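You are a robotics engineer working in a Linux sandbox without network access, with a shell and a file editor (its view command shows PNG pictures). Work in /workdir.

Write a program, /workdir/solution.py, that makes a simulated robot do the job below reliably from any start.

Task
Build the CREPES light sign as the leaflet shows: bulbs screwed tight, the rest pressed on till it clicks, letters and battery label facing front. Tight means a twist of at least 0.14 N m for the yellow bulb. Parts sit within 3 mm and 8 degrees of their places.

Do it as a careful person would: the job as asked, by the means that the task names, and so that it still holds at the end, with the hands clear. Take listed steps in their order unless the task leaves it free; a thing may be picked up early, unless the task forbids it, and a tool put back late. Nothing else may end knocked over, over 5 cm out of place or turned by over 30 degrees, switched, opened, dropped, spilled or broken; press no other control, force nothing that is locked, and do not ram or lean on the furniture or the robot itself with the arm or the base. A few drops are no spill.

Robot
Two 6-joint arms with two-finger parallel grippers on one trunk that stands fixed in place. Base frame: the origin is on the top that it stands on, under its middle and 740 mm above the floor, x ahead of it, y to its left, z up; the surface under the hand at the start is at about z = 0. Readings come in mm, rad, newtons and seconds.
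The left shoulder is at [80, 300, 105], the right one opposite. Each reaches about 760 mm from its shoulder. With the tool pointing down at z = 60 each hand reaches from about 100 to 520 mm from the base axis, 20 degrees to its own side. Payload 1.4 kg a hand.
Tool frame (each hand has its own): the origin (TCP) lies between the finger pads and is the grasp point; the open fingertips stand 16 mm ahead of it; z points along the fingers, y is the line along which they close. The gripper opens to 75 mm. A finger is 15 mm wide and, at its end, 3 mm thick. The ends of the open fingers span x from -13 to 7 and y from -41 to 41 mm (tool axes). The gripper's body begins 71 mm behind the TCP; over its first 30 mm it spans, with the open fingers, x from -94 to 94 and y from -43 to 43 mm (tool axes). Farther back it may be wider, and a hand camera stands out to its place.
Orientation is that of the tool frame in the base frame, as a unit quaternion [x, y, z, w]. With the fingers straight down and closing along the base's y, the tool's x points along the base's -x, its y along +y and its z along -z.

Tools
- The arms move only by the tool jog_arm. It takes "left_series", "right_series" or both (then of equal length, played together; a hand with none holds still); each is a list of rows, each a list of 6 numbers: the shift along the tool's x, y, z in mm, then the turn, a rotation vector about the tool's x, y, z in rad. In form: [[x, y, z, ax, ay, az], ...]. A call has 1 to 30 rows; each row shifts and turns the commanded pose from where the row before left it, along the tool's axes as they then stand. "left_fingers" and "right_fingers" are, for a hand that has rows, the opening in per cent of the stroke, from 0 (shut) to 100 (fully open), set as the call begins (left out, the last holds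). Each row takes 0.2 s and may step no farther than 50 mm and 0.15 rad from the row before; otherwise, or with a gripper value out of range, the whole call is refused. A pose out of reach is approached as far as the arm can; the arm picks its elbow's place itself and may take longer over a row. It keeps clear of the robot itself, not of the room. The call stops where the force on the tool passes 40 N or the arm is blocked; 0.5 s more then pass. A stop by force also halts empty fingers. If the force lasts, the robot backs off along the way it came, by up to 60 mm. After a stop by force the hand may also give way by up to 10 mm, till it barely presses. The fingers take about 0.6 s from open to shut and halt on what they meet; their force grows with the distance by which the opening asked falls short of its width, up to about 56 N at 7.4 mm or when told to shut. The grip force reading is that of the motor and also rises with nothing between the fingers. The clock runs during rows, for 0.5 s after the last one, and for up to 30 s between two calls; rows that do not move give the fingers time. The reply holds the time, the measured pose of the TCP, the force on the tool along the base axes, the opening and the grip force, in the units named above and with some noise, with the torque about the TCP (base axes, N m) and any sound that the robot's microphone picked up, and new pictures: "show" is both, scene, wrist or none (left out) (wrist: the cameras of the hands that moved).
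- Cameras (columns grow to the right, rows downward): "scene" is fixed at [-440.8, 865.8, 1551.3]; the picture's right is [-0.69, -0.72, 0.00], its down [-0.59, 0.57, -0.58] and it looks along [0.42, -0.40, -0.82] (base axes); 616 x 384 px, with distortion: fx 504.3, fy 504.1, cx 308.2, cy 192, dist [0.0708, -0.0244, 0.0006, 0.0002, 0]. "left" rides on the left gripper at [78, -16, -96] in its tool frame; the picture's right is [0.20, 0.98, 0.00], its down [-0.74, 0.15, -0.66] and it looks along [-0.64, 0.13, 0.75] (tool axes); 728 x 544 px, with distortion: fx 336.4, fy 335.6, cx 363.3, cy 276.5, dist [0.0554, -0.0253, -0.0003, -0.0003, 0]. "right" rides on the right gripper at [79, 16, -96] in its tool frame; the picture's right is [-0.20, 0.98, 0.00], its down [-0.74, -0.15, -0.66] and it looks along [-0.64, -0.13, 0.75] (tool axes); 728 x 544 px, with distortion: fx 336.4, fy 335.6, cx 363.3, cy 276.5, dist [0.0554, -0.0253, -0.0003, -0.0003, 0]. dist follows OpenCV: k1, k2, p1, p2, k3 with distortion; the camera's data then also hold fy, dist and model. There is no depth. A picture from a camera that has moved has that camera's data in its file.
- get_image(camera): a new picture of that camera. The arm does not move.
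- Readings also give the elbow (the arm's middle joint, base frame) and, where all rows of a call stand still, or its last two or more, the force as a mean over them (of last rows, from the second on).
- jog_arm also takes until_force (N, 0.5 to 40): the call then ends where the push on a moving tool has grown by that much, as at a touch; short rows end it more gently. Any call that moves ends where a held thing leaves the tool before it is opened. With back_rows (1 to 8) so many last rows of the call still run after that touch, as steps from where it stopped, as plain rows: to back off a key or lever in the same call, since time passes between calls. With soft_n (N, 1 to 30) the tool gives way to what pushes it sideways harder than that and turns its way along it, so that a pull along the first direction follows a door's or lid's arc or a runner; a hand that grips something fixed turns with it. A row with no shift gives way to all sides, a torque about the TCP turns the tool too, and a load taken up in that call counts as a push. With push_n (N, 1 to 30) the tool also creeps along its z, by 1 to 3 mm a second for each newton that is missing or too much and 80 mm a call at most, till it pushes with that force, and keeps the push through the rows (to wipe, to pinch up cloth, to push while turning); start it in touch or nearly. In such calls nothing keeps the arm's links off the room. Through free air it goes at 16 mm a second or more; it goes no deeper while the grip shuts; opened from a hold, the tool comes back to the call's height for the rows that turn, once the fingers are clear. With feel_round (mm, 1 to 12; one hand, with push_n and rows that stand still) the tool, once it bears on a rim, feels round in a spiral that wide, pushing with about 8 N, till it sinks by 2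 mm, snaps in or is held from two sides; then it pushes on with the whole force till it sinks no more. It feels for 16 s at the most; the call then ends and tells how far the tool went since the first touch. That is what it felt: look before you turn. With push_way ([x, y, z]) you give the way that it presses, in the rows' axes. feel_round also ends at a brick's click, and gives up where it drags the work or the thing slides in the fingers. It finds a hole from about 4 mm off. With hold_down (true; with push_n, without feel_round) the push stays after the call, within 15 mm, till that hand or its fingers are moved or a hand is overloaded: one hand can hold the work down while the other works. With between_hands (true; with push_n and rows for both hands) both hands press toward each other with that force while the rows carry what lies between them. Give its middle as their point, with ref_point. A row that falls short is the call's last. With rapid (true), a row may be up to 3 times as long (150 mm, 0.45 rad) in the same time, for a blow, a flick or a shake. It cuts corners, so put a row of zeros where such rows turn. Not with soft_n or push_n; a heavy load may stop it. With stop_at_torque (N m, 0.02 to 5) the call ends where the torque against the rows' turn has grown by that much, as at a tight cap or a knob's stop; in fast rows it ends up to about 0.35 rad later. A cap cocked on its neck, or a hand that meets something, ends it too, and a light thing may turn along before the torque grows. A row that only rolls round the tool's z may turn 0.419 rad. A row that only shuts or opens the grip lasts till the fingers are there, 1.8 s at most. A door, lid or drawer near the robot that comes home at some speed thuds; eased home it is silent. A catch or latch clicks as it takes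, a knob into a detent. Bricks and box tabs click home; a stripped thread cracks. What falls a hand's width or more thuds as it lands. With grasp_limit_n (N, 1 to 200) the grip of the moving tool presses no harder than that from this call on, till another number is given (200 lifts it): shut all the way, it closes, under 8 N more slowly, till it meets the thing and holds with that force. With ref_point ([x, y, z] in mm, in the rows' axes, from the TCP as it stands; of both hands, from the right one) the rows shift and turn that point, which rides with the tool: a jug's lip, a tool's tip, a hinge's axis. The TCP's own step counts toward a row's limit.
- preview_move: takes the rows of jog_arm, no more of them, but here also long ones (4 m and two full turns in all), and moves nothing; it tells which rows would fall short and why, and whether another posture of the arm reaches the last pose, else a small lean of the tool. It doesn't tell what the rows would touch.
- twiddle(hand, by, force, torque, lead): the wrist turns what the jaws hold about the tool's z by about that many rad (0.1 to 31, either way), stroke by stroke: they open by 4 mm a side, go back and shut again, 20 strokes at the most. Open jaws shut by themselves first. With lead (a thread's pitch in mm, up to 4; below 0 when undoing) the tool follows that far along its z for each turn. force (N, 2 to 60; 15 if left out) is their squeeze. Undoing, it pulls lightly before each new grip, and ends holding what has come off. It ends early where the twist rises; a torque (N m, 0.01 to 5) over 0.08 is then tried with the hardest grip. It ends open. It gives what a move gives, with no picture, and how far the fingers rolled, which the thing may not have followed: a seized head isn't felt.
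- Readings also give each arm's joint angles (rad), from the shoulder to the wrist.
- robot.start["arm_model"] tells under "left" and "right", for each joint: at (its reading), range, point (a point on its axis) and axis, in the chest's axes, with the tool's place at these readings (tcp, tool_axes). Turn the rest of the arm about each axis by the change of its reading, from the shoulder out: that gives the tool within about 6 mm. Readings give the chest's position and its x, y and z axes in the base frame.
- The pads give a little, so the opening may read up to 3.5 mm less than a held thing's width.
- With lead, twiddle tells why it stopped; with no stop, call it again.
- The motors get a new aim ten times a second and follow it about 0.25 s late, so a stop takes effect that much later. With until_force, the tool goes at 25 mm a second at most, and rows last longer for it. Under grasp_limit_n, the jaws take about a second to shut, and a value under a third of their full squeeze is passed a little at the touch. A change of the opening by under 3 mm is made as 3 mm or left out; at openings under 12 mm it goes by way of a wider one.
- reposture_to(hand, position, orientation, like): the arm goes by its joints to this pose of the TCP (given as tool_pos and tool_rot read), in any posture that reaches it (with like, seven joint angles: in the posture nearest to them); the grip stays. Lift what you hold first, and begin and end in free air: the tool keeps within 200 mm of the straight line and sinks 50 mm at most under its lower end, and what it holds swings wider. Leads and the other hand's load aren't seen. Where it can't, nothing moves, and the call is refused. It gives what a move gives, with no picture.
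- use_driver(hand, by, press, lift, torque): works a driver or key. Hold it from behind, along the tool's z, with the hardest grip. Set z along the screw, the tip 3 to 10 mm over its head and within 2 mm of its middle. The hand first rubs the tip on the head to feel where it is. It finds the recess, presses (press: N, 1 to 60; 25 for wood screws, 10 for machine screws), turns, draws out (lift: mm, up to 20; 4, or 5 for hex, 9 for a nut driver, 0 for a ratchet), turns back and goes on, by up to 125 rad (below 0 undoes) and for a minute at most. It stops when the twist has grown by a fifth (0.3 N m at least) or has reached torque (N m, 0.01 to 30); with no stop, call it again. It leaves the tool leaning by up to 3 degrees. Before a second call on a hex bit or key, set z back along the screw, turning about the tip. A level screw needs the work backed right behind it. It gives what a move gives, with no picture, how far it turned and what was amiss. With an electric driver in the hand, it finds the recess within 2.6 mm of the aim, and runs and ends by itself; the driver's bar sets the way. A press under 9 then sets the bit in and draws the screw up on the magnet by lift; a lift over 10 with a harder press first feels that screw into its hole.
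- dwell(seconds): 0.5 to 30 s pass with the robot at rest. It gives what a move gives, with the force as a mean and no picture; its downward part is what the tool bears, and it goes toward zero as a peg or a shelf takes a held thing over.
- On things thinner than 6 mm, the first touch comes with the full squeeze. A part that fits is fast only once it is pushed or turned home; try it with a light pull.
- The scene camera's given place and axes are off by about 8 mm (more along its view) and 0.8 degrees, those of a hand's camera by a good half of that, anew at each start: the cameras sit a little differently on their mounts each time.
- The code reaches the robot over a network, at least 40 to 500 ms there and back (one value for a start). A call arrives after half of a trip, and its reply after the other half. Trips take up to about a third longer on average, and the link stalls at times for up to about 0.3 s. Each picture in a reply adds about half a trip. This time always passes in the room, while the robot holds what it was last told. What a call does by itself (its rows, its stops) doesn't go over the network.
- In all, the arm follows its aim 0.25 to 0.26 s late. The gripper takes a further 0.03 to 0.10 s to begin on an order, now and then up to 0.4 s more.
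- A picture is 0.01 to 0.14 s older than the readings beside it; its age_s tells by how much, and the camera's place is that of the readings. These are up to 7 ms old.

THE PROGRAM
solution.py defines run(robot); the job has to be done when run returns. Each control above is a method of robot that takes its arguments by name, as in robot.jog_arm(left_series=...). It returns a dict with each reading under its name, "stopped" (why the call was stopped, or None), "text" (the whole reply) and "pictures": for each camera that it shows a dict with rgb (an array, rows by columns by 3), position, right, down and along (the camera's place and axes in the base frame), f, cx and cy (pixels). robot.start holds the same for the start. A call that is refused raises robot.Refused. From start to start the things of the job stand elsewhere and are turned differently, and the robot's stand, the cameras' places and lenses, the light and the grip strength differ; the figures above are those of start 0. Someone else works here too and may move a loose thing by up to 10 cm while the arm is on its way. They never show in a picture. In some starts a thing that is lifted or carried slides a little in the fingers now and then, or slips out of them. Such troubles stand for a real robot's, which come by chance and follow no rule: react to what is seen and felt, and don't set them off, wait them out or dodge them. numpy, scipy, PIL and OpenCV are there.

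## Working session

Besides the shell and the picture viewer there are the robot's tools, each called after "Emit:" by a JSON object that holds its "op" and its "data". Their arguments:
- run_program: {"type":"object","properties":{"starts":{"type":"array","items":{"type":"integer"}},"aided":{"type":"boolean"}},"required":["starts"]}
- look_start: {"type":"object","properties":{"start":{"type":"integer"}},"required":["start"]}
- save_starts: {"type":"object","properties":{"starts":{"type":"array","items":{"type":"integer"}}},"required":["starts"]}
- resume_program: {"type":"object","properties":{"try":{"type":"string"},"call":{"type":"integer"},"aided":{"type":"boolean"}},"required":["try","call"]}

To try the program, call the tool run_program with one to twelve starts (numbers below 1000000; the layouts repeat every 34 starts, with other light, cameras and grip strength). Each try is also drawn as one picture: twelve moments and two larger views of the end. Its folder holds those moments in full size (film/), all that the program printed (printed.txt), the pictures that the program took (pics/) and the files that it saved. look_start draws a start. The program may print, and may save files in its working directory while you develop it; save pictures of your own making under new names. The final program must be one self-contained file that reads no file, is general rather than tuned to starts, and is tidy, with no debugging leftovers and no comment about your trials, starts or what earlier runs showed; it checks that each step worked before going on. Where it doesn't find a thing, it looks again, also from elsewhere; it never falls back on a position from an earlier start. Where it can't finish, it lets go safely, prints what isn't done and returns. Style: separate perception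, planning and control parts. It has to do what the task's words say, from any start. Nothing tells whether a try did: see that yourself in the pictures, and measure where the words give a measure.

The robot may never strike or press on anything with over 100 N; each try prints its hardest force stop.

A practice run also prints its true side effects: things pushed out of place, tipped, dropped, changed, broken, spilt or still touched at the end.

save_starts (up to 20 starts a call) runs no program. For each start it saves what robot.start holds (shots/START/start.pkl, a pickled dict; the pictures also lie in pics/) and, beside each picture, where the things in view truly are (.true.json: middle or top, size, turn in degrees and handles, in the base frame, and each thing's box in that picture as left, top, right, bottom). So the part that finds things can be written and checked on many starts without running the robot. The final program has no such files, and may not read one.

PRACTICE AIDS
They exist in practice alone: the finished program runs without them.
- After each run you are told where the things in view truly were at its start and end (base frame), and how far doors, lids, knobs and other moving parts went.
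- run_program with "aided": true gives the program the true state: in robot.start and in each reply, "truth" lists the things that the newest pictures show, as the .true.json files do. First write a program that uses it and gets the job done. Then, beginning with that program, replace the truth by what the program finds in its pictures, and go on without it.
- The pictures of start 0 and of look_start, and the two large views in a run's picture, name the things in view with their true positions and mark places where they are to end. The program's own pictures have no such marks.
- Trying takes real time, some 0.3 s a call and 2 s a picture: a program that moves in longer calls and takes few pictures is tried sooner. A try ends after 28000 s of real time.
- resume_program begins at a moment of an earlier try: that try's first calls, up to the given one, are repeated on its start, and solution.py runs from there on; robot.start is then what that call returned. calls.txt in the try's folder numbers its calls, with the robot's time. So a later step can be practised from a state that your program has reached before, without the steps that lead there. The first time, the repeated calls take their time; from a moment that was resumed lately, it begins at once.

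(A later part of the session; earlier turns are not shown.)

```bash
cd /workdir; cat src/60*.py src/78*.py src/67*.py
```

```text
# ----------------------------------------------------------------------------------------------
# Planning: free space and the ways through it
# ----------------------------------------------------------------------------------------------

MAP_CELL, MAP_CORNER, MAP_SHAPE = 2.5, np.array([-200.0, -800.0]), (480, 640)
LEAST_ROOM, LEAST_CLEARANCE, BACK_OFF = 0.03, 2.5, 42.0


def map_cells(points):
    cells = ((points[..., :2] - MAP_CORNER) / MAP_CELL).astype(np.int32)
    return cells[..., 0].clip(0, MAP_SHAPE[0] - 1), cells[..., 1].clip(0, MAP_SHAPE[1] - 1)


def stamp_column(heights, x, y, radius, top):
    mark = np.zeros(MAP_SHAPE, np.uint8)
    row, col = map_cells(np.array([x, y]))
    cv2.circle(mark, (int(col), int(row)), int(radius / MAP_CELL), 1, -1)
    np.maximum(heights, mark * np.int16(top), out=heights)


def stamp_points(heights, points):
    np.maximum.at(heights, map_cells(points), points[:, 2].astype(np.int16) + 1)


class Terrain:
    """The heights of all that stands on the table, widened in steps to tell how clear a point is."""

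    STEPS = np.array([0, 1, 2, 3, 5, 7, 10])

    def __init__(self, heights):
        self.heights = np.stack([cv2.dilate(heights, disc(step)) for step in self.STEPS], -1)
        self.heights[self.heights == 0] = -100

    def clearances(self, points, margins=0.0):
        """How clear (mm, up to 25) each point is; the table top counts three times as far."""
        over = points[..., 2:].astype(np.float32) - self.heights[map_cells(points)]
        beside = np.minimum(over, (self.STEPS * MAP_CELL).astype(np.float32)).max(-1)
        return np.minimum(beside - margins, 3 * (points[..., 2] - margins))

    def clearance(self, points):
        return self.clearances(points).min(-1)


class Reach:
    """What one arm can do in a given terrain; joints are readings, poses are true."""

    def __init__(self, shape, calibration, terrain):
        self.hand, self.shape, self.calibration, self.terrain = shape.hand, shape, calibration, terrain

    def joints(self, tools):
        return self.calibration.read_joints(self.hand, tools)

    def room(self, tools):
        """How far (rad) the arm stays from its joints' limits, or as much from the robot's body."""
        joints = self.joints(tools)
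        return np.minimum(joint_room(joints), LEAST_ROOM + body_gap(self.hand, joints) / 300.0)

    def clearances(self, tools, gaps, load=None):
        """Of each point of the hand, of the arm, and of what the hand holds (load, in the tool frame)."""
        parts = [self.terrain.clearances(carry(tools, self.shape.opened(gaps)), self.shape.margins),
                 self.terrain.clearances(self.shape.arm(arm_joints(self.hand, tools)))]
        if load is not None:
            points = carry(tools, load)
            parts.append(np.minimum(self.terrain.clearances(points), points[..., 2] - 3.0))
        return np.concatenate(parts, -1)

    def clearance(self, tools, gaps, load=None):
        return self.clearances(tools, gaps, load).min(-1)

    def eased(self, tool):
        """The pose, leant outward about the TCP as far as the wrist and the elbow need it."""
        for _ in range(12):
            joints = self.joints(tool)
            excess = max(joints[3] - JOINT_HIGH[3] + 0.02, 0.15 * (JOINT_LOW[2] - joints[2]))
            if excess <= 0:
                break
            axis = arm_chain(self.hand, joints)[2][3]
            tool = pose(Rotation.from_rotvec(-axis * (0.5 * excess + 0.004)).as_matrix() @ tool[:3, :3], tool[:3, 3])
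        return tool

    def lifting_room(self, tools, lift):
        """The room at poses and that much higher; none where the fingers would not point down."""
        room = np.full(tools.shape[:-2], -1.0)
        likely = (tools[..., 2, 2] < -0.25) & (norm(tools[..., :2, 3] - ARM_FOOT[:2] * [1, SIDE[self.hand]], axis=-1) < 770)
        likely[likely] = joint_room(arm_joints(self.hand, tools[likely])) > -0.15
        lifted = tools[likely]
        lifted[:, 2, 3] += np.broadcast_to(lift, likely.shape)[likely]
        room[likely] = np.minimum(self.room(tools[likely]), self.room(lifted))
        return room

    def entry_clearance(self, tools, gaps):
        """The clearance of the hand as it comes to poses along its own axis."""
        clear = np.min([self.clearance(tools @ shift(0, 0, -back), gaps) for back in (0, 20, BACK_OFF)], 0)
        behind = self.joints(tools @ shift(0, 0, -BACK_OFF))
        within = ((behind > JOINT_LOW) & (behind < JOINT_HIGH))[..., [0, 4, 5]].all(-1)
        return np.where(within & (body_gap(self.hand, behind) > 0), clear, -1.0)

    def raised(self, joints, rise, draw_in=0.0):
        tool = arm_pose(self.hand, joints)
        inward = unit((ARM_FOOT * [1, SIDE[self.hand], 1] - tool[:3, 3]) * [1, 1, 0])
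        moved = arm_joints(self.hand, shift(*(rise * UP + draw_in * inward)) @ tool)
        moved[[0, 4, 5]] = joints[[0, 4, 5]]
        moved[1:4] += max(JOINT_LOW[2] + 0.1 - moved[2], 0.0) * np.array([-0.5, 1.0, -0.5])
        return np.clip(moved, JOINT_LOW + 0.02, JOINT_HIGH - 0.02)

    def ways(self, start, end):
        """The corners of ways from start to end that are worth trying, the plainest first."""
        yield [start, end]
        heights = [arm_pose(self.hand, joints)[2, 3] for joints in (start, end)]
        for draw_in, rise in product((0.0, 90.0), (0.0, 35.0, 70.0, 110.0, 160.0, 230.0)):
            yield [start, *(self.raised(joints, max(heights) + rise - height, draw_in)
                            for joints, height in zip((start, end), heights)), end]
        random = np.random.default_rng(0)
        for _ in range(150):
            first, last = (self.raised(joints, random.uniform(10, 160), random.uniform(-40, 80)) for joints in (start, end))
            middle = first + (last - first) * random.uniform(0, 1, 6).round(1)
            yield [start, first, self.raised(middle, random.uniform(0, 160), random.uniform(-40, 160)), last, end]

    def leeway(self, path, gap, load):
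        """By how much a path is clearer than is wanted, and than is needed; near its ends less is asked."""
        tools = self.calibration.true_tool(self.hand, path)
        clear = np.c_[self.clearances(tools, gap, load), body_gap(self.hand, path)]
        gone = np.concatenate([[0.0], np.cumsum(norm(np.diff(tools[:, :3, 3], axis=0), axis=1))])
        wanted, needed = np.full(len(path), 15.0), np.full(len(path), LEAST_CLEARANCE)
        for ahead, away in ((slice(None), gone), (slice(None, None, -1), gone[-1] - gone[::-1])):
            rows = clear[ahead]
            rows -= np.minimum(rows[0], 0.0) * (np.logical_and.accumulate(rows < LEAST_CLEARANCE) & (away < 120.0)[:, None])
        for end, away in ((clear[0].min(), gone), (clear[-1].min(), gone[-1] - gone)):
            wanted, needed = np.minimum(wanted, end - 2.0 + 0.12 * away), np.minimum(needed, end - 2.0 + 0.03 * away)
        return np.min(clear.min(1) - wanted), np.min(clear.min(1) - needed)

    def route(self, start, end, gap, load=None):
        """Joint angles, closely spaced, along a free way from start to end; None if none is found."""
        best, best_spare = None, -np.inf
        for count, corners in enumerate(self.ways(start, end)):
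            path = np.vstack([start] + [np.linspace(a, b, 2 + int(np.abs(b - a).max() / 0.025))[1:]
                                        for a, b in zip(corners, corners[1:])])
            spare, least = self.leeway(path, gap, load)
            if spare > best_spare and least >= 0:
                best, best_spare = path, spare
            if best_spare >= -0.15 * max(count - 12, 0):
                break
        return best
# ----------------------------------------------------------------------------------------------
# Perception: what is known of the table
# ----------------------------------------------------------------------------------------------

LEVELS, TALLEST, WALL = (0, 45, 70, 100, 135, 175, 220), 275, 900
ZONE_MARGIN = 120.0


class Room:
    """The parts, the sign's base, and a bound on the height of all else; places not seen count as taken."""

    def __init__(self, calibration, base):
        self.calibration, self.base, self.base_skin = calibration, base, base.skin(2)
        self.things, self.lost, self.seats = [], [], seats()
        self.landmarks = [np.array([x, side * y]) for side in (-1, 1) for x, y in ((-60, 360), (260, 420), (420, 300))]
        self.fixtures, self.accounted = np.zeros((2,) + MAP_SHAPE, np.int16)
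        for x, y, radius, top in ((0, 0, 52, 260), (ARM_FOOT[0], ARM_FOOT[1], 56, 150), (ARM_FOOT[0], -ARM_FOOT[1], 56, 150)):
            stamp_column(self.fixtures, x, y, radius, top)
        for y in np.linspace(-1.1, 1.1, 21) * ARM_FOOT[1]:
            stamp_column(self.accounted, 0, y, 150, TALLEST)
        plate = np.mgrid[-38:39:2, -102:103:2, -100:-99].reshape(3, -1).T
        stamp_points(self.fixtures, np.vstack([plate + ARM_FOOT * [1, side, 1] for side in (-1, 1)]))
        self.forget_space()

    def forget_space(self):
        self.ceiling = np.full(np.divide(MAP_SHAPE, 2).astype(int), TALLEST, np.int16)

    def carve(self, picture, floor):
        """Lowers the bound wherever a picture looks through empty space, for each pixel down to its floor."""
        for level in LEVELS:
            cells = np.argwhere(self.ceiling > level)
            points = np.c_[MAP_CORNER + 2 * MAP_CELL * (cells + 0.5), np.full(len(cells), level)]
            pixels = picture.pixels_of(points)
            through = picture.shows(pixels) & (unit(picture.camera[:3, 3] - points)[:, 2] > 0.38)
            through[through] = floor[tuple(pixels[through, ::-1].round().astype(int).T)] <= level
            self.ceiling[tuple(cells[through].T)] = level

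    def unexplained(self):
        """The bound on heights, but for what the base, the parts and the robot account for."""
        accounted, ceiling = self.accounted.copy(), self.ceiling.repeat(2, 0).repeat(2, 1)
        if self.calibration.sightings:
            outline = np.int32(map_cells(carry(self.calibration.base, self.base.corners * [1.1, 1.3, 0]))[::-1]).T.copy()
            cv2.fillConvexPoly(accounted, cv2.convexHull(outline), 100)
        return ceiling * (ceiling > np.maximum(accounted, self.accounted))

    def lacks(self, kind):
        return KIT_COUNTS[kind.name] - sum(thing.kind is kind for thing in self.things)

    def loose(self, kind):
        return [thing for thing in self.things if thing.kind is kind and not thing.seated]

    def empty_seats(self, kind):
        return [seat for seat in self.seats if seat.kind == kind.name and all(thing.seat is not seat for thing in self.things)]

    def follow_base(self):
        """Moves the parts that stand on the base along with it."""
        for thing in self.things:
            if thing.seat:
                thing.pose = self.calibration.base @ thing.seat.frame @ shift(0, 0, (thing.pose - thing.seat.frame)[2, 3])

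    def enter(self, thing):
        self.things.append(thing)
        self.landmarks.append(thing.middle[:2])
        stamp_column(self.accounted, *thing.middle[:2], 25 + 0.5 * np.ptp(carry(thing.pose, thing.kind.shell)[:, :2], 0).max(), 100)
        self.lost = [other for other in self.lost if self.lacks(other.kind)]
        if thing.kind.name == "bulb" and thing.upright and not thing.seat:
            stamp_column(self.fixtures, *thing.middle[:2], 54, BLOCK_TOP + 1)

    def lose(self, thing):
        """Strikes a part off; bulbs that stand in one block go astray together."""
        in_block = [other for other in self.loose(thing.kind) if thing.kind.name == "bulb" and other.seat is None
                    and abs(other.pose[2, 3] - BLOCK_FLOOR) < 8]
        for other in in_block if thing in in_block else [thing]:
            self.things.remove(other)
            self.lost.append(other)

    def rename(self, thing, kind):
        """Settles which letter a part is; the least credible one of that kind takes over its former name."""
        namesakes = [other for other in self.loose(kind) if other.credit < np.inf]
        if kind is not thing.kind and not self.lacks(kind):
            if not namesakes:
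                return
            min(namesakes, key=lambda other: other.credit).kind = thing.kind
        thing.kind, thing.credit = kind, np.inf

    def zone(self, margin):
        """The part of the room round the robot and the kit; walls may stand beyond it."""
        places = list(self.landmarks)
        if self.calibration.sightings:
            places += list(carry(self.calibration.base, self.base.corners)[:, :2])
        hull = cv2.convexHull(np.int32(map_cells(np.array(places))[::-1]).T.copy())
        zone = cv2.fillConvexPoly(np.zeros(MAP_SHAPE, np.uint8), hull, 1)
        return cv2.polylines(zone, [hull], True, 1, int(2 * margin / MAP_CELL)) > 0

    def heights(self, without=(), coming=()):
        """The map of heights without some parts, and with others that are yet to come."""
        others = self.unexplained()
        others = cv2.dilate(cv2.morphologyEx(others * (others > LEVELS[1]), cv2.MORPH_OPEN, disc(3)), disc(7))
        heights = np.where(self.zone(ZONE_MARGIN), np.maximum(others, self.fixtures), np.int16(WALL))
        if self.calibration.sightings:
            stamp_points(heights, carry(self.calibration.base, self.base_skin))
        for thing in [*self.things, *coming]:
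            if thing not in without:
                stamp_points(heights, carry(thing.pose, thing.kind.skin))
        for thing in self.lost:
            stamp_column(heights, *thing.middle[:2], 140, 90 if thing.upright else 40)
        return heights

    def free_spots(self, thing, count=26):
        """Places on the bare table, with their distance from anything else, the roomiest first."""
        bare = cv2.morphologyEx(np.uint8(self.unexplained() == 0), cv2.MORPH_CLOSE, disc(4))
        free = (self.heights([thing]) == 0) & (bare > 0)
        places = np.mgrid[160:640:20, -580:581:20].reshape(2, -1).T.astype(float)
        width = ndimage.distance_transform_edt(free)[map_cells(places)] * MAP_CELL
        radius = foot_distance(places)
        merit = np.where((width > 48) & (radius > 190) & (radius < 570), np.minimum(width, 130), -1.0)
        merit *= self.zone(30.0)[map_cells(places)]
        spots = []
        while len(spots) < count and merit.max() > 0:
            best = merit.argmax()
            spots.append((places[best], width[best]))
            merit[np.linalg.norm(places - places[best], axis=1) < 70] = -1.0
        return spots
# ----------------------------------------------------------------------------------------------
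# Planning: where to look from
# ----------------------------------------------------------------------------------------------

VIEW_LOW, VIEW_HIGH = np.array([-1.4, -0.35, 0.6, 0.4, 0.6, -1.95]), np.array([1.3, 1.1, 2.4, 1.48, 2.54, 1.95])


@dataclass
class Wish:
    """Points to be seen from about a distance, the way they face, how much each is still wanted, and views had."""
    points: np.ndarray
    distance: float
    facing: np.ndarray = field(default_factory=UP.copy)
    weights: np.ndarray = 1.0
    tried: list = field(default_factory=list)

    def quality(self, cameras):
        """How well (0 to 1) each camera would show each point in the part of its picture above the fingers."""
        seen = carry(inverse(cameras), self.points)
        across, down = np.moveaxis(seen[..., :2] / np.maximum(seen[..., 2:], 1.0), -1, 0)
        framed = ramp(np.abs(across), 1.0, 0.85) * ramp(down, -0.76, -0.64) * ramp(down - 0.35 * np.abs(across), -0.1, -0.2)
        length = np.linalg.norm(seen, axis=-1)
        square_on = (cameras[:, None, :3, 3] - self.points) @ self.facing / length
        near = ramp(length / self.distance, 2.4, 1.0) * ramp(length / self.distance, 0.4, 0.75)
        return framed * near * ramp(square_on, 0.15 + 0.2 * self.facing[2], 0.85)


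class ViewFinder:
    """A stock of poses of one hand in which its camera looks down on the table."""

    def __init__(self, hand, mount, random):
        joints = random.uniform(VIEW_LOW, VIEW_HIGH, (24000, 6))
        tools = arm_pose(hand, joints)
        gaze = (tools @ mount)[:, 2, :3] @ unit([0.0, -0.42, 1.0])
        usable = (gaze < -0.5) & (tools[:, 2, 3] > 70) & (SIDE[hand] * tools[:, 1, 3] > -130)
        self.hand, self.joints, self.tools, self.cameras = hand, joints[usable], tools[usable], tools[usable] @ mount

    def ranked(self, reach, now, wish):
        """(merit, hand, joint readings) of the best free views."""
        ends = np.stack([self.tools[:, :3, 3], self.cameras[:, :3, 3]], 1)
        options = np.flatnonzero(reach.terrain.clearance(ends) > 20.0)[:1500000 // len(wish.points)]
        quality = wish.quality(self.cameras[options]) * wish.weights
        discount = 1 - 0.07 * np.abs(self.joints[options] - now).max(1)
        for hand, joints in wish.tried:
            if hand == self.hand:
                discount *= ramp(np.linalg.norm(self.joints[options] - joints, axis=1), 0.2, 1.2)
        best = np.argsort(-quality.sum(1) * discount)[:200]
        options, quality, discount = options[best], quality[best], discount[best]
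        for share in (0.1, 0.2, 0.35):
            between = wish.points + share * (self.cameras[options, None, :3, 3] - wish.points)
            quality *= np.where(reach.terrain.heights[map_cells(between)][..., 0] < between[..., 2] + 10.0, 1.0, 0.6)
        tools = self.tools[options]
        joints = reach.joints(tools)
        merits = quality.sum(1) * discount * (reach.room(tools) > 0.02) * (reach.clearance(tools, STROKE) > 14.0)
        return [(merits[k], self.hand, joints[k]) for k in np.argsort(-merits)[:6] if merits[k] > 0]
```

```bash
cd /workdir; cat src/75*.py src/42*.py
```

```text
# ----------------------------------------------------------------------------------------------
# Perception with the hands' cameras
# ----------------------------------------------------------------------------------------------

BODY_ROW = 435
COLOUR_HEIGHTS = {RED: 20.0, YELLOW: 50.0, PALE: 24.0}


@dataclass(eq=False)
class Thing:
    """A part of the kit: where it was last seen, how credibly, and the grips and views already tried on it."""
    kind: Kind
    pose: np.ndarray
    credit: float = 1.0
    seat: Seat = None
    seated: bool = False
    oriented: bool = False
    dropped: bool = False
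    shunned: list = field(default_factory=list)
    views: list = field(default_factory=list)

    @property
    def middle(self):
        return carry(self.pose, self.kind.model.middle)

    @property
    def upright(self):
        return abs(self.pose[2, 2]) > 0.9


def nearest_rest(kind, frame):
    """The rest that is most like a pose, and that pose made to lie so, at its own height."""
    ups = np.array([rest[2, :3] for rest in kind.rests])
    up = frame[2, :3]
    if kind.round:
        ups = ups @ turn(2, np.arctan2(up[1], up[0]) - np.arctan2(ups[-1, 1], ups[-1, 0])).T
    index = np.argmax(ups @ up)
    rotation = swing(frame[:3, :3] @ ups[index], UP) @ frame[:3, :3]
    return kind.rests[index], pose(rotation, carry(frame, kind.model.middle) - rotation @ kind.model.middle)


class Eyes:
    """Takes pictures with the true camera poses, and finds and measures things in them."""

    def __init__(self, rig, kinds):
        self.rig, self.calibration, self.kinds = rig, rig.calibration, kinds
        self.base, self.globe = base_model(), globe_model()
        self.base_skin = self.base.skin(4)
        self.fingers = {side: fingers_model([side], 0.0) for side in (-1, 1)}

    def find_mount(self, arm):
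        """Finds the camera's true place on the gripper from the outline of the open fingers."""
        picture = Picture(self.rig.shot(arm.hand))
        picture.hidden[BODY_ROW:] = 1
        guess, model = inverse(picture.given) @ arm.reading, fingers_model((-1, 1), arm.gap)
        spread = spread_of(4.0, 0.3, inverse(guess)[:3, 3])
        starts = [shift(x, y, 0) @ guess for x, y in ((0, 0), (5, 0), (-5, 0), (0, 5), (0, -5))]
        fit = max((fit_model(model, picture, guess, spread, [16, 10, 6, 3, 1.5], start=start) for start in starts),
                  key=lambda fit: fit.support)
        if arm.mount is None or fit.support > arm.mount_support:
            arm.mount, arm.mount_support = inverse(fit.seen_from), fit.support

    def picture(self, arm):
        """A picture in which the robot's own parts are marked."""
        picture = Picture(self.rig.shot(arm.hand))
        picture.arm, picture.joints, picture.gap = arm, arm.joints, arm.gap
        self.placed(picture)
        picture.hidden[BODY_ROW:] = 1
        for link in self.rig.links(arm):
            picture.cover(carry(inverse(picture.camera), link), 2)
        picture.body = picture.hidden.copy()
        for side in (-1, 1):
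            rings = finger_rings(FINGER + [FINGER_ROOT], side) + [0, side * arm.gap / 2, 0]
            for k in range(len(rings) - 1):
                picture.cover(carry(inverse(arm.mount), rings[k:k + 2].reshape(-1, 3)), 4)
        return picture

    def placed(self, picture):
        picture.tool = self.calibration.true_tool(picture.arm.hand, picture.joints)
        picture.camera = picture.tool @ picture.arm.mount
        return picture

    def measure(self, picture, model, guess, spread, reaches, others=(), start=np.eye(4)):
        """Fits a model that stands in the room; others are (model, pose) that may hide it; start is a first step."""
        into = inverse(picture.camera)
        lever = adjoint(inverse(guess) @ picture.tool)
        spread = spread + lever @ self.calibration.doubt(picture.arm.hand, picture.joints) @ lever.T
        blockers = [(other, into @ at) for other, at in others]
        return fit_model(model, picture, into @ guess, spread, reaches, blockers, into @ guess @ start)

    def measure_base(self, picture, others):
        """Fits the base from nearby, and from a little to each side if that does not meet its edges well."""
        fits = [self.measure(picture, self.base, self.calibration.base, spread_of(1.0, 0.2), [14, 9, 6, 3, 2, 1.5], others)]
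        if fits[0].support < 0.7:
            fits += [self.measure(picture, self.base, self.calibration.base, spread_of(3.0, 0.4), [6, 3, 2, 1.5], others,
                                  shift(x, y, 0)) for x, y in ((4, 0), (-4, 0), (0, 4), (0, -4))]
        return max(fits, key=lambda fit: fit.support + 0.03 * (fit is fits[0]))

    def measure_resting(self, picture, kind, guess, slack, reaches, others=()):
        """Fits a part that may have slid and turned on what it rests on; returns the fit and its pose."""
        spin = 0.1 if kind.round and guess[2, 2] > 0.9 else slack
        spread = spread_of([slack, slack, 1], [0.7, 0.7, spin], kind.model.middle, guess[:3, :3].T)
        fit = self.measure(picture, kind.model, guess, spread, reaches, others)
        return fit, nearest_rest(kind, picture.camera @ fit.seen_from)[1]

    def measure_held(self, picture, model, guess, spread, reaches, start=None):
        """Fits a model between the fingers; guess and start are in the tool frame."""
        into = inverse(picture.arm.mount)
        fingers = [(self.fingers[side], into @ shift(0, side * picture.gap / 2, 0)) for side in (-1, 1)]
        hidden, picture.hidden = picture.hidden, picture.body
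        fit = fit_model(model, picture, into @ guess, spread, reaches, fingers, None if start is None else into @ start)
        picture.hidden = hidden
        return fit

    def find_nearby(self, picture, kind, guess, others=()):
        """Fits a resting part that may be a finger's width from the guess; returns the fit and its pose."""
        near = [(model, at) for model, at in others if norm((at - guess)[:3, 3]) < 150 + norm(model.high)]
        tries = [self.measure_resting(picture, kind, guess, 6.0, [20, 14, 9, 6, 3, 2], near)]
        if tries[0][0].support < 0.7:
            tries += [self.measure_resting(picture, kind, shift(x, y, 0) @ guess, 5.0, [14, 9, 6, 3, 2], near)
                      for x, y in ((10, 0), (-10, 0), (0, 10), (0, -10))]
        return max(tries, key=lambda found: found[0].support * min(found[0].count, 40))

    def find_on_seat(self, picture, kind, seat, place):
        """How high over a seat, which has that pose, a part stands on it; None if none does."""
        model, heights = (self.globe, (0.0, -THREAD_LENGTH)) if kind.name == "bulb" else (kind.model, (2.0, seat.lead))
        fit = max((self.measure(picture, model, place @ shift(0, 0, height), spread_of([0.5, 0.5, 5], 0.5),
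                                [14, 9, 6, 3, 2, 1.5]) for height in heights), key=lambda fit: fit.support * fit.count)
        offset = carry(inverse(place) @ picture.camera @ fit.seen_from, model.middle) - model.middle
        standing = norm(offset[:2]) < 6.0 and min(heights) - 6.0 < offset[2] < max(heights) + 6.0
        return offset[2] if standing and fit.support > 0.45 and fit.count > 20 else None

    def find_held(self, picture, kind, gripped):
        """A held part's pose in the tool frame, and whether it has slid since it was gripped."""
        axes, point = gripped[:3, :3].T, inverse(gripped)[:3, 3]
        tight = spread_of([1.5, 0.7, 1.5], 0.5 if kind.name == "bulb" else [1.0, 1.5, 1.0], point, axes)
        firm = self.measure_held(picture, kind.model, gripped, tight, [9, 6, 3, 2, 1.5])
        wide = spread_of([6.0, 0.7, 6.0], [1.5, 2.0 if kind.name == "bulb" else 12.0, 1.5], point, axes)
        steps = [(0, 0, 0), (0, 0, 0.2), (0, 0, -0.2), (6, 0, 0), (-6, 0, 0), (0, 6, 0)] if firm.support < 0.7 else []
        steps += [(0, 0, 0.5), (0, 0, -0.5), (0, 14, 0)] if firm.support < 0.4 else []
        fits = [self.measure_held(picture, kind.model, gripped, wide, [16, 10, 6, 3, 2, 1.5],
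                                  pose(turn(1, pitch), (x, 0, z)) @ gripped) for x, z, pitch in steps]
        loose = max(fits, key=lambda fit: fit.support * fit.count, default=firm)
        slid = loose.support > firm.support + 0.2 and loose.count > firm.count
        return picture.arm.mount @ (loose if slid else firm).seen_from, slid

    def confirms(self, picture, thing):
        """Whether a picture shows a known part where it is thought to be."""
        return self.measure_resting(picture, thing.kind, thing.pose, 2.0, [4, 2])[0].support > 0.55

    def empty_above(self, picture, things):
        """For each pixel, the height down to which it is known to look through empty space."""
        into, floor = inverse(picture.camera), np.full(picture.hidden.shape, 255, np.uint8)
        blue = cv2.dilate(cv2.morphologyEx(np.uint8(picture.looks[BLUE] > 128), cv2.MORPH_CLOSE, disc(22)), disc(6))
        shapes = [(carry(self.calibration.base, self.base_skin[::7]), HIGH_STEP, blue)]
        shapes += [(points, points[:, 2].max() - 3, 1) for points in (carry(thing.pose, thing.kind.shell) for thing in things)]
        rim = np.c_[arc(0, 0, 36, 36, 0, 330, 12), np.full(12, 0.7 * BLOCK_TOP - BLOCK_FLOOR)]
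        block = [thing.pose[:3, 3] + rim for thing in things if thing.kind.name == "bulb" and thing.upright]
        if block and np.ptp(block, (0, 1)).max() < 200:
            shapes.append((np.vstack(block), BLOCK_TOP, 1))
        for points, top, fitting in sorted(shapes, key=lambda shape: -shape[1]):
            outline = np.zeros_like(floor)
            picture.cover(carry(into, points), 5, outline)
            floor[(outline & fitting) > 0] = min(top, 255)
        floor[cv2.morphologyEx(np.uint8(picture.looks[TABLE] > 128), cv2.MORPH_OPEN, disc(2)) > 0] = 0
        return cv2.morphologyEx(floor, cv2.MORPH_OPEN, disc(3))

    def learn(self, picture, fit, expected=None):
        self.calibration.learn(picture.arm.hand, picture.joints, picture.arm.mount, fit, expected)
        self.placed(picture)

    def search_base(self, picture):
        """Looks for the sign's base, near its known place if it has one; returns the fit or None."""
        if self.calibration.sightings:
            known = self.calibration.base
            centre, half, turns = known[:3, 3] + 45.0 * UP, 350.0, [heading(known) + np.radians(np.arange(-12, 13, 3))]
        else:
            blue = patches((picture.looks[BLUE] > 128) & (picture.hidden == 0))
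            flats = [flat for flat in (laid_flat(picture, patch, 45.0) for patch in blue) if foot_distance(flat[0]) < 700]
            centre, area = max(flats, key=lambda flat: flat[1], default=(None, 0.0))
            if area < 35000:
                return None
            half, turns = 400.0, np.radians(np.arange(0, 360, 4)).reshape(2, -1)
        overhead = Overhead(picture, BLUE, picture.hidden, centre, half, 5.0)
        matches = [overhead.best(self.base, self.base_skin, np.eye(4), yaws) for yaws in turns]
        fits = [fit_model(self.base, picture, inverse(picture.camera) @ match.pose, spread_of(15, 3), [20, 14, 9, 6, 3, 2])
                for match in matches if match.shown > 0.4 and match.agreement > 0.4]
        fits = [fit for fit in fits if fit.support > 0.55 and fit.count > 150 and self._ends_agree(picture, fit)]
        return max(fits, key=lambda fit: fit.support, default=None)

    def _ends_agree(self, picture, fit):
        """Whether the blue ends where the fitted base does; its sockets alone would also fit one place along."""
        eye, votes = inverse(fit.seen_from)[:3, 3], []
        for end, (xs, zs, blue) in product((-1, 1), (((185, 200), [HIGH_STEP], True), ((235, 255), [0, HIGH_STEP], False))):
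            points = np.array(list(product(np.multiply(end, xs), (22, 35, 55, 68), zs)), float)
            pixels = picture.project(carry(fit.seen_from, points))
            on_base = self.base.first_hit(np.tile(eye, (len(points), 1)), unit(points - eye)) != NOTHING
            shown = picture.shows(pixels) & (on_base == blue)
            votes.append(None if shown.sum() < 3 else (picture.look_of(BLUE, pixels)[shown].mean() > 0.5) == blue)
        expected = self.calibration.sightings and apart(self.calibration.base, picture.camera @ fit.seen_from)[0] < 25
        return False not in votes and (all(votes[:2]) or all(votes[2:]) or bool(expected))

    def search_parts(self, picture, known, rests):
        """Parts, other than the known ones, in a picture from afar; rests lists (kind, rest, how likely)."""
        taken, found = np.zeros_like(picture.hidden), []

        def take(thing):
            picture.cover(carry(inverse(picture.camera) @ thing.pose, thing.kind.shell), 3, taken)

        for thing in known:
            take(thing)
        for colour in {kind.colour for kind, _, _ in rests}:
            for pixels in patches((picture.looks[colour] > 128) & (picture.hidden == 0) & (taken == 0)):
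                while len(pixels) > 40:
                    centre, area = laid_flat(picture, pixels, COLOUR_HEIGHTS[colour])
                    steep = unit(picture.camera[:3, 3] - centre)[2] > 0.45
                    if not (steep and area < (7000 if colour == PALE else 14000) and foot_distance(centre) < 860):
                        break
                    overhead = Overhead(picture, colour, taken, centre, 95 + area / 200, 2.5)
                    thing = self._identify(picture, overhead, [rest for rest in rests if rest[0].colour == colour
                                                               and area > rest[0].least_area])
                    if thing is None:
                        break
                    found.append(thing)
                    take(thing)
                    pixels = pixels[taken[pixels[:, 1], pixels[:, 0]] == 0]
        return found

    def _identify(self, picture, overhead, rests):
        """The part that explains a patch best, or None."""
        options = [(overhead.best(kind.model, kind.skin, rest, kind.yaws(rest)), kind, odds) for kind, rest, odds in rests]
        options.sort(key=lambda option: -option[0].gain * option[2])
        best, best_score = None, 0.0
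        for match, kind, odds in options[:3]:
            if match.shown < 0.6 or match.agreement < 0.35 or match.gain < 0.85 * options[0][0].gain * options[0][2]:
                continue
            fit, frame = self.measure_resting(picture, kind, match.pose, 4.0, [6, 4, 3, 2])
            score = match.gain * odds * np.sqrt(fit.support)
            if fit.support > 0.45 and score > best_score and self._stands_alone(picture, kind, frame):
                sight = overhead.eye - frame[:3, 3]
                clarity = match.shown ** 6 * unit(sight)[2] ** 2 * 300.0 / max(np.linalg.norm(sight), 300.0)
                best, best_score = Thing(kind, frame, fit.support * odds * clarity), score
        return best

    @staticmethod
    def _stands_alone(picture, kind, frame):
        """Whether a pale part has the table round it, unlike a pale patch on something else."""
        if kind.colour != PALE:
            return True
        points, near, far = carry(inverse(picture.camera) @ frame, kind.shell), *np.zeros((2,) + picture.hidden.shape, np.uint8)
        picture.cover(points, 5, near)
        picture.cover(points, 14, far)
        ring = (far > near) & (picture.hidden == 0)
        return ring.any() and np.mean((picture.looks[STEEL] > 128)[ring] & (picture.looks[PALE] < 128)[ring]
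                                      & (picture.looks[BLACK] < 128)[ring]) > 0.7

    def likeliest_letter(self, picture, kind, frame):
        """Which letter a close picture shows at a pose, given what it was taken for."""
        middle = carry(frame, kind.model.middle)
        overhead = Overhead(picture, RED, picture.hidden, middle, 110.0, 2.5)
        rest = shift(*-middle[:2], 0) @ frame
        gains = {other.name: overhead.best(other.model, other.skin, rest, [0.0]).gain + 120.0 * (other is kind)
                 for other in self.kinds.values() if other.colour == RED}
        return self.kinds[max(gains, key=gains.get)]

    def read_label(self, picture, frame):
        """The battery's pose with its label in front and the label's band on top; None if no band shows."""
        band = np.mgrid[-13:14:3, -14:-13, 42:70:2].reshape(3, -1).T
        best, most = None, 0.12
        for rotation in (np.eye(3), turn(0, np.pi), turn(1, np.pi), turn(2, np.pi)):
            middle = self.kinds["battery"].model.middle
            option = frame @ shift(*middle) @ pose(rotation) @ shift(*-middle)
            pixels = picture.pixels_of(carry(option, band))
            facing = unit(picture.camera[:3, 3] - carry(option, band.mean(0))) @ -option[:3, 1]
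            share = np.mean(picture.look_of(GREEN, pixels) * picture.shows(pixels))
            if facing > 0.2 and share > most:
                best, most = option, share
        return best
# ----------------------------------------------------------------------------------------------
# Perception: searching a picture for things
# ----------------------------------------------------------------------------------------------


def patches(mask):
    """The pixels of each connected patch of a mask that is more than a speck."""
    _, labels, stats, _ = cv2.connectedComponentsWithStats(cv2.morphologyEx(np.uint8(mask), cv2.MORPH_OPEN, disc(1)))
    return [np.argwhere(labels == label)[:, ::-1] for label in 1 + np.flatnonzero(stats[1:, cv2.CC_STAT_AREA] >= 40)]


def laid_flat(picture, pixels, height):
    """The middle and the area (mm2) of some pixels, as thrown on a level plane."""
    eye, some = picture.camera[:3, 3], pixels[::1 + len(pixels) // 400]
    rays = picture.rays(some) @ picture.camera[:3, :3].T
    depths = (height - eye[2]) / np.minimum(rays[:, 2], -1e-3)
    areas = depths ** 3 / (picture.focal.prod() * (eye[2] - height))
    return np.average(eye + rays * depths[:, None], 0, areas), areas.mean() * len(pixels)


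@dataclass
class Match:
    """A pose and the area (mm2) that speaks for it; that as a share of the thing; how much of its place shows."""
    pose: np.ndarray
    gain: float
    agreement: float
    shown: float


class Overhead:
    """A part of a picture laid flat on a level plane, where drawings of things are slid over it."""

    def __init__(self, picture, colour, taken, centre, half, cell):
        self.eye, self.colour, self.centre, self.cell = picture.camera[:3, 3], colour, centre, cell
        span = cell * np.arange(-int(half / cell), int(half / cell) + 1)
        pixels = picture.pixels_of(centre + np.stack(np.meshgrid(span, span, [0.0], indexing="ij"), -1)[:, :, 0])
        cells = np.clip(pixels, 0, picture.size - 1).astype(int)
        shown = picture.shows(pixels) & (taken[cells[..., 1], cells[..., 0]] == 0)
        self.layers = np.float32(np.stack([shown * picture.look_of(colour, pixels),
                                           shown * picture.look_of(BLACK, pixels), shown], -1))

    def draw(self, skin, materials, frame):
        """The materials that the camera would see, and the cell of the drawing's corner from the centre."""
        points = carry(frame, skin) - self.eye
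        flat = self.eye[:2] + points[:, :2] * (self.centre[2] - self.eye[2]) / points[:, 2:] - self.centre[:2]
        cells = np.round(flat / self.cell).astype(int)
        corner = cells.min(0) - 3
        drawing = np.zeros(np.minimum(cells.max(0) - corner + 4, len(self.layers)), np.uint8)
        order = np.argsort(-np.sum(points ** 2, 1))
        drawing[tuple(np.minimum(cells - corner, np.array(drawing.shape) - 1)[order].T)] = materials[order]
        return drawing, corner

    def match(self, skin, materials, frame):
        """The best shift of a thing that is posed over the origin."""
        frame = shift(*self.centre[:2], 0) @ frame
        drawing, corner = self.draw(skin, materials, frame)
        own, dark, body = np.float32(drawing == self.colour), np.float32(drawing == BLACK), np.uint8(drawing > 0)
        ring = cv2.dilate(body, disc(3)) - cv2.dilate(body, disc(1))
        gains = cv2.matchTemplate(self.layers, np.dstack([2 * own - dark - ring, 2 * dark, -own - dark]), cv2.TM_CCORR)
        row, col = np.unravel_index(gains.argmax(), gains.shape)
        shown = self.layers[row:row + len(own), col:col + own.shape[1], 2]
        place = cv2.fillConvexPoly(ring, cv2.convexHull(cv2.findNonZero(body)), 1) > 0
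        moved = (np.array([row, col]) - len(self.layers) // 2 - corner) * self.cell
        return Match(shift(*moved, 0) @ frame, gains[row, col] * self.cell ** 2,
                     gains[row, col] / max(np.sum(shown * (own + dark)), 1.0), shown[place].mean())

    def best(self, model, skin, rest, yaws):
        """The best match of a model in one rest; only the upper faces of pale things show their colour."""
        materials = model.material_at(skin)
        if self.colour == PALE:
            points = carry(rest, skin)
            inner = model.material_at(carry(inverse(rest), points + 2.5 * unit(points * [1, 1, 0]))) != NOTHING
            materials = np.where(inner & (points[:, 2] > points[:, 2].max() - 2.5), PALE, STEEL)
        return max((self.match(skin, materials, on_table(0, 0, yaw) @ rest) for yaw in yaws), key=lambda match: match.gain)
```

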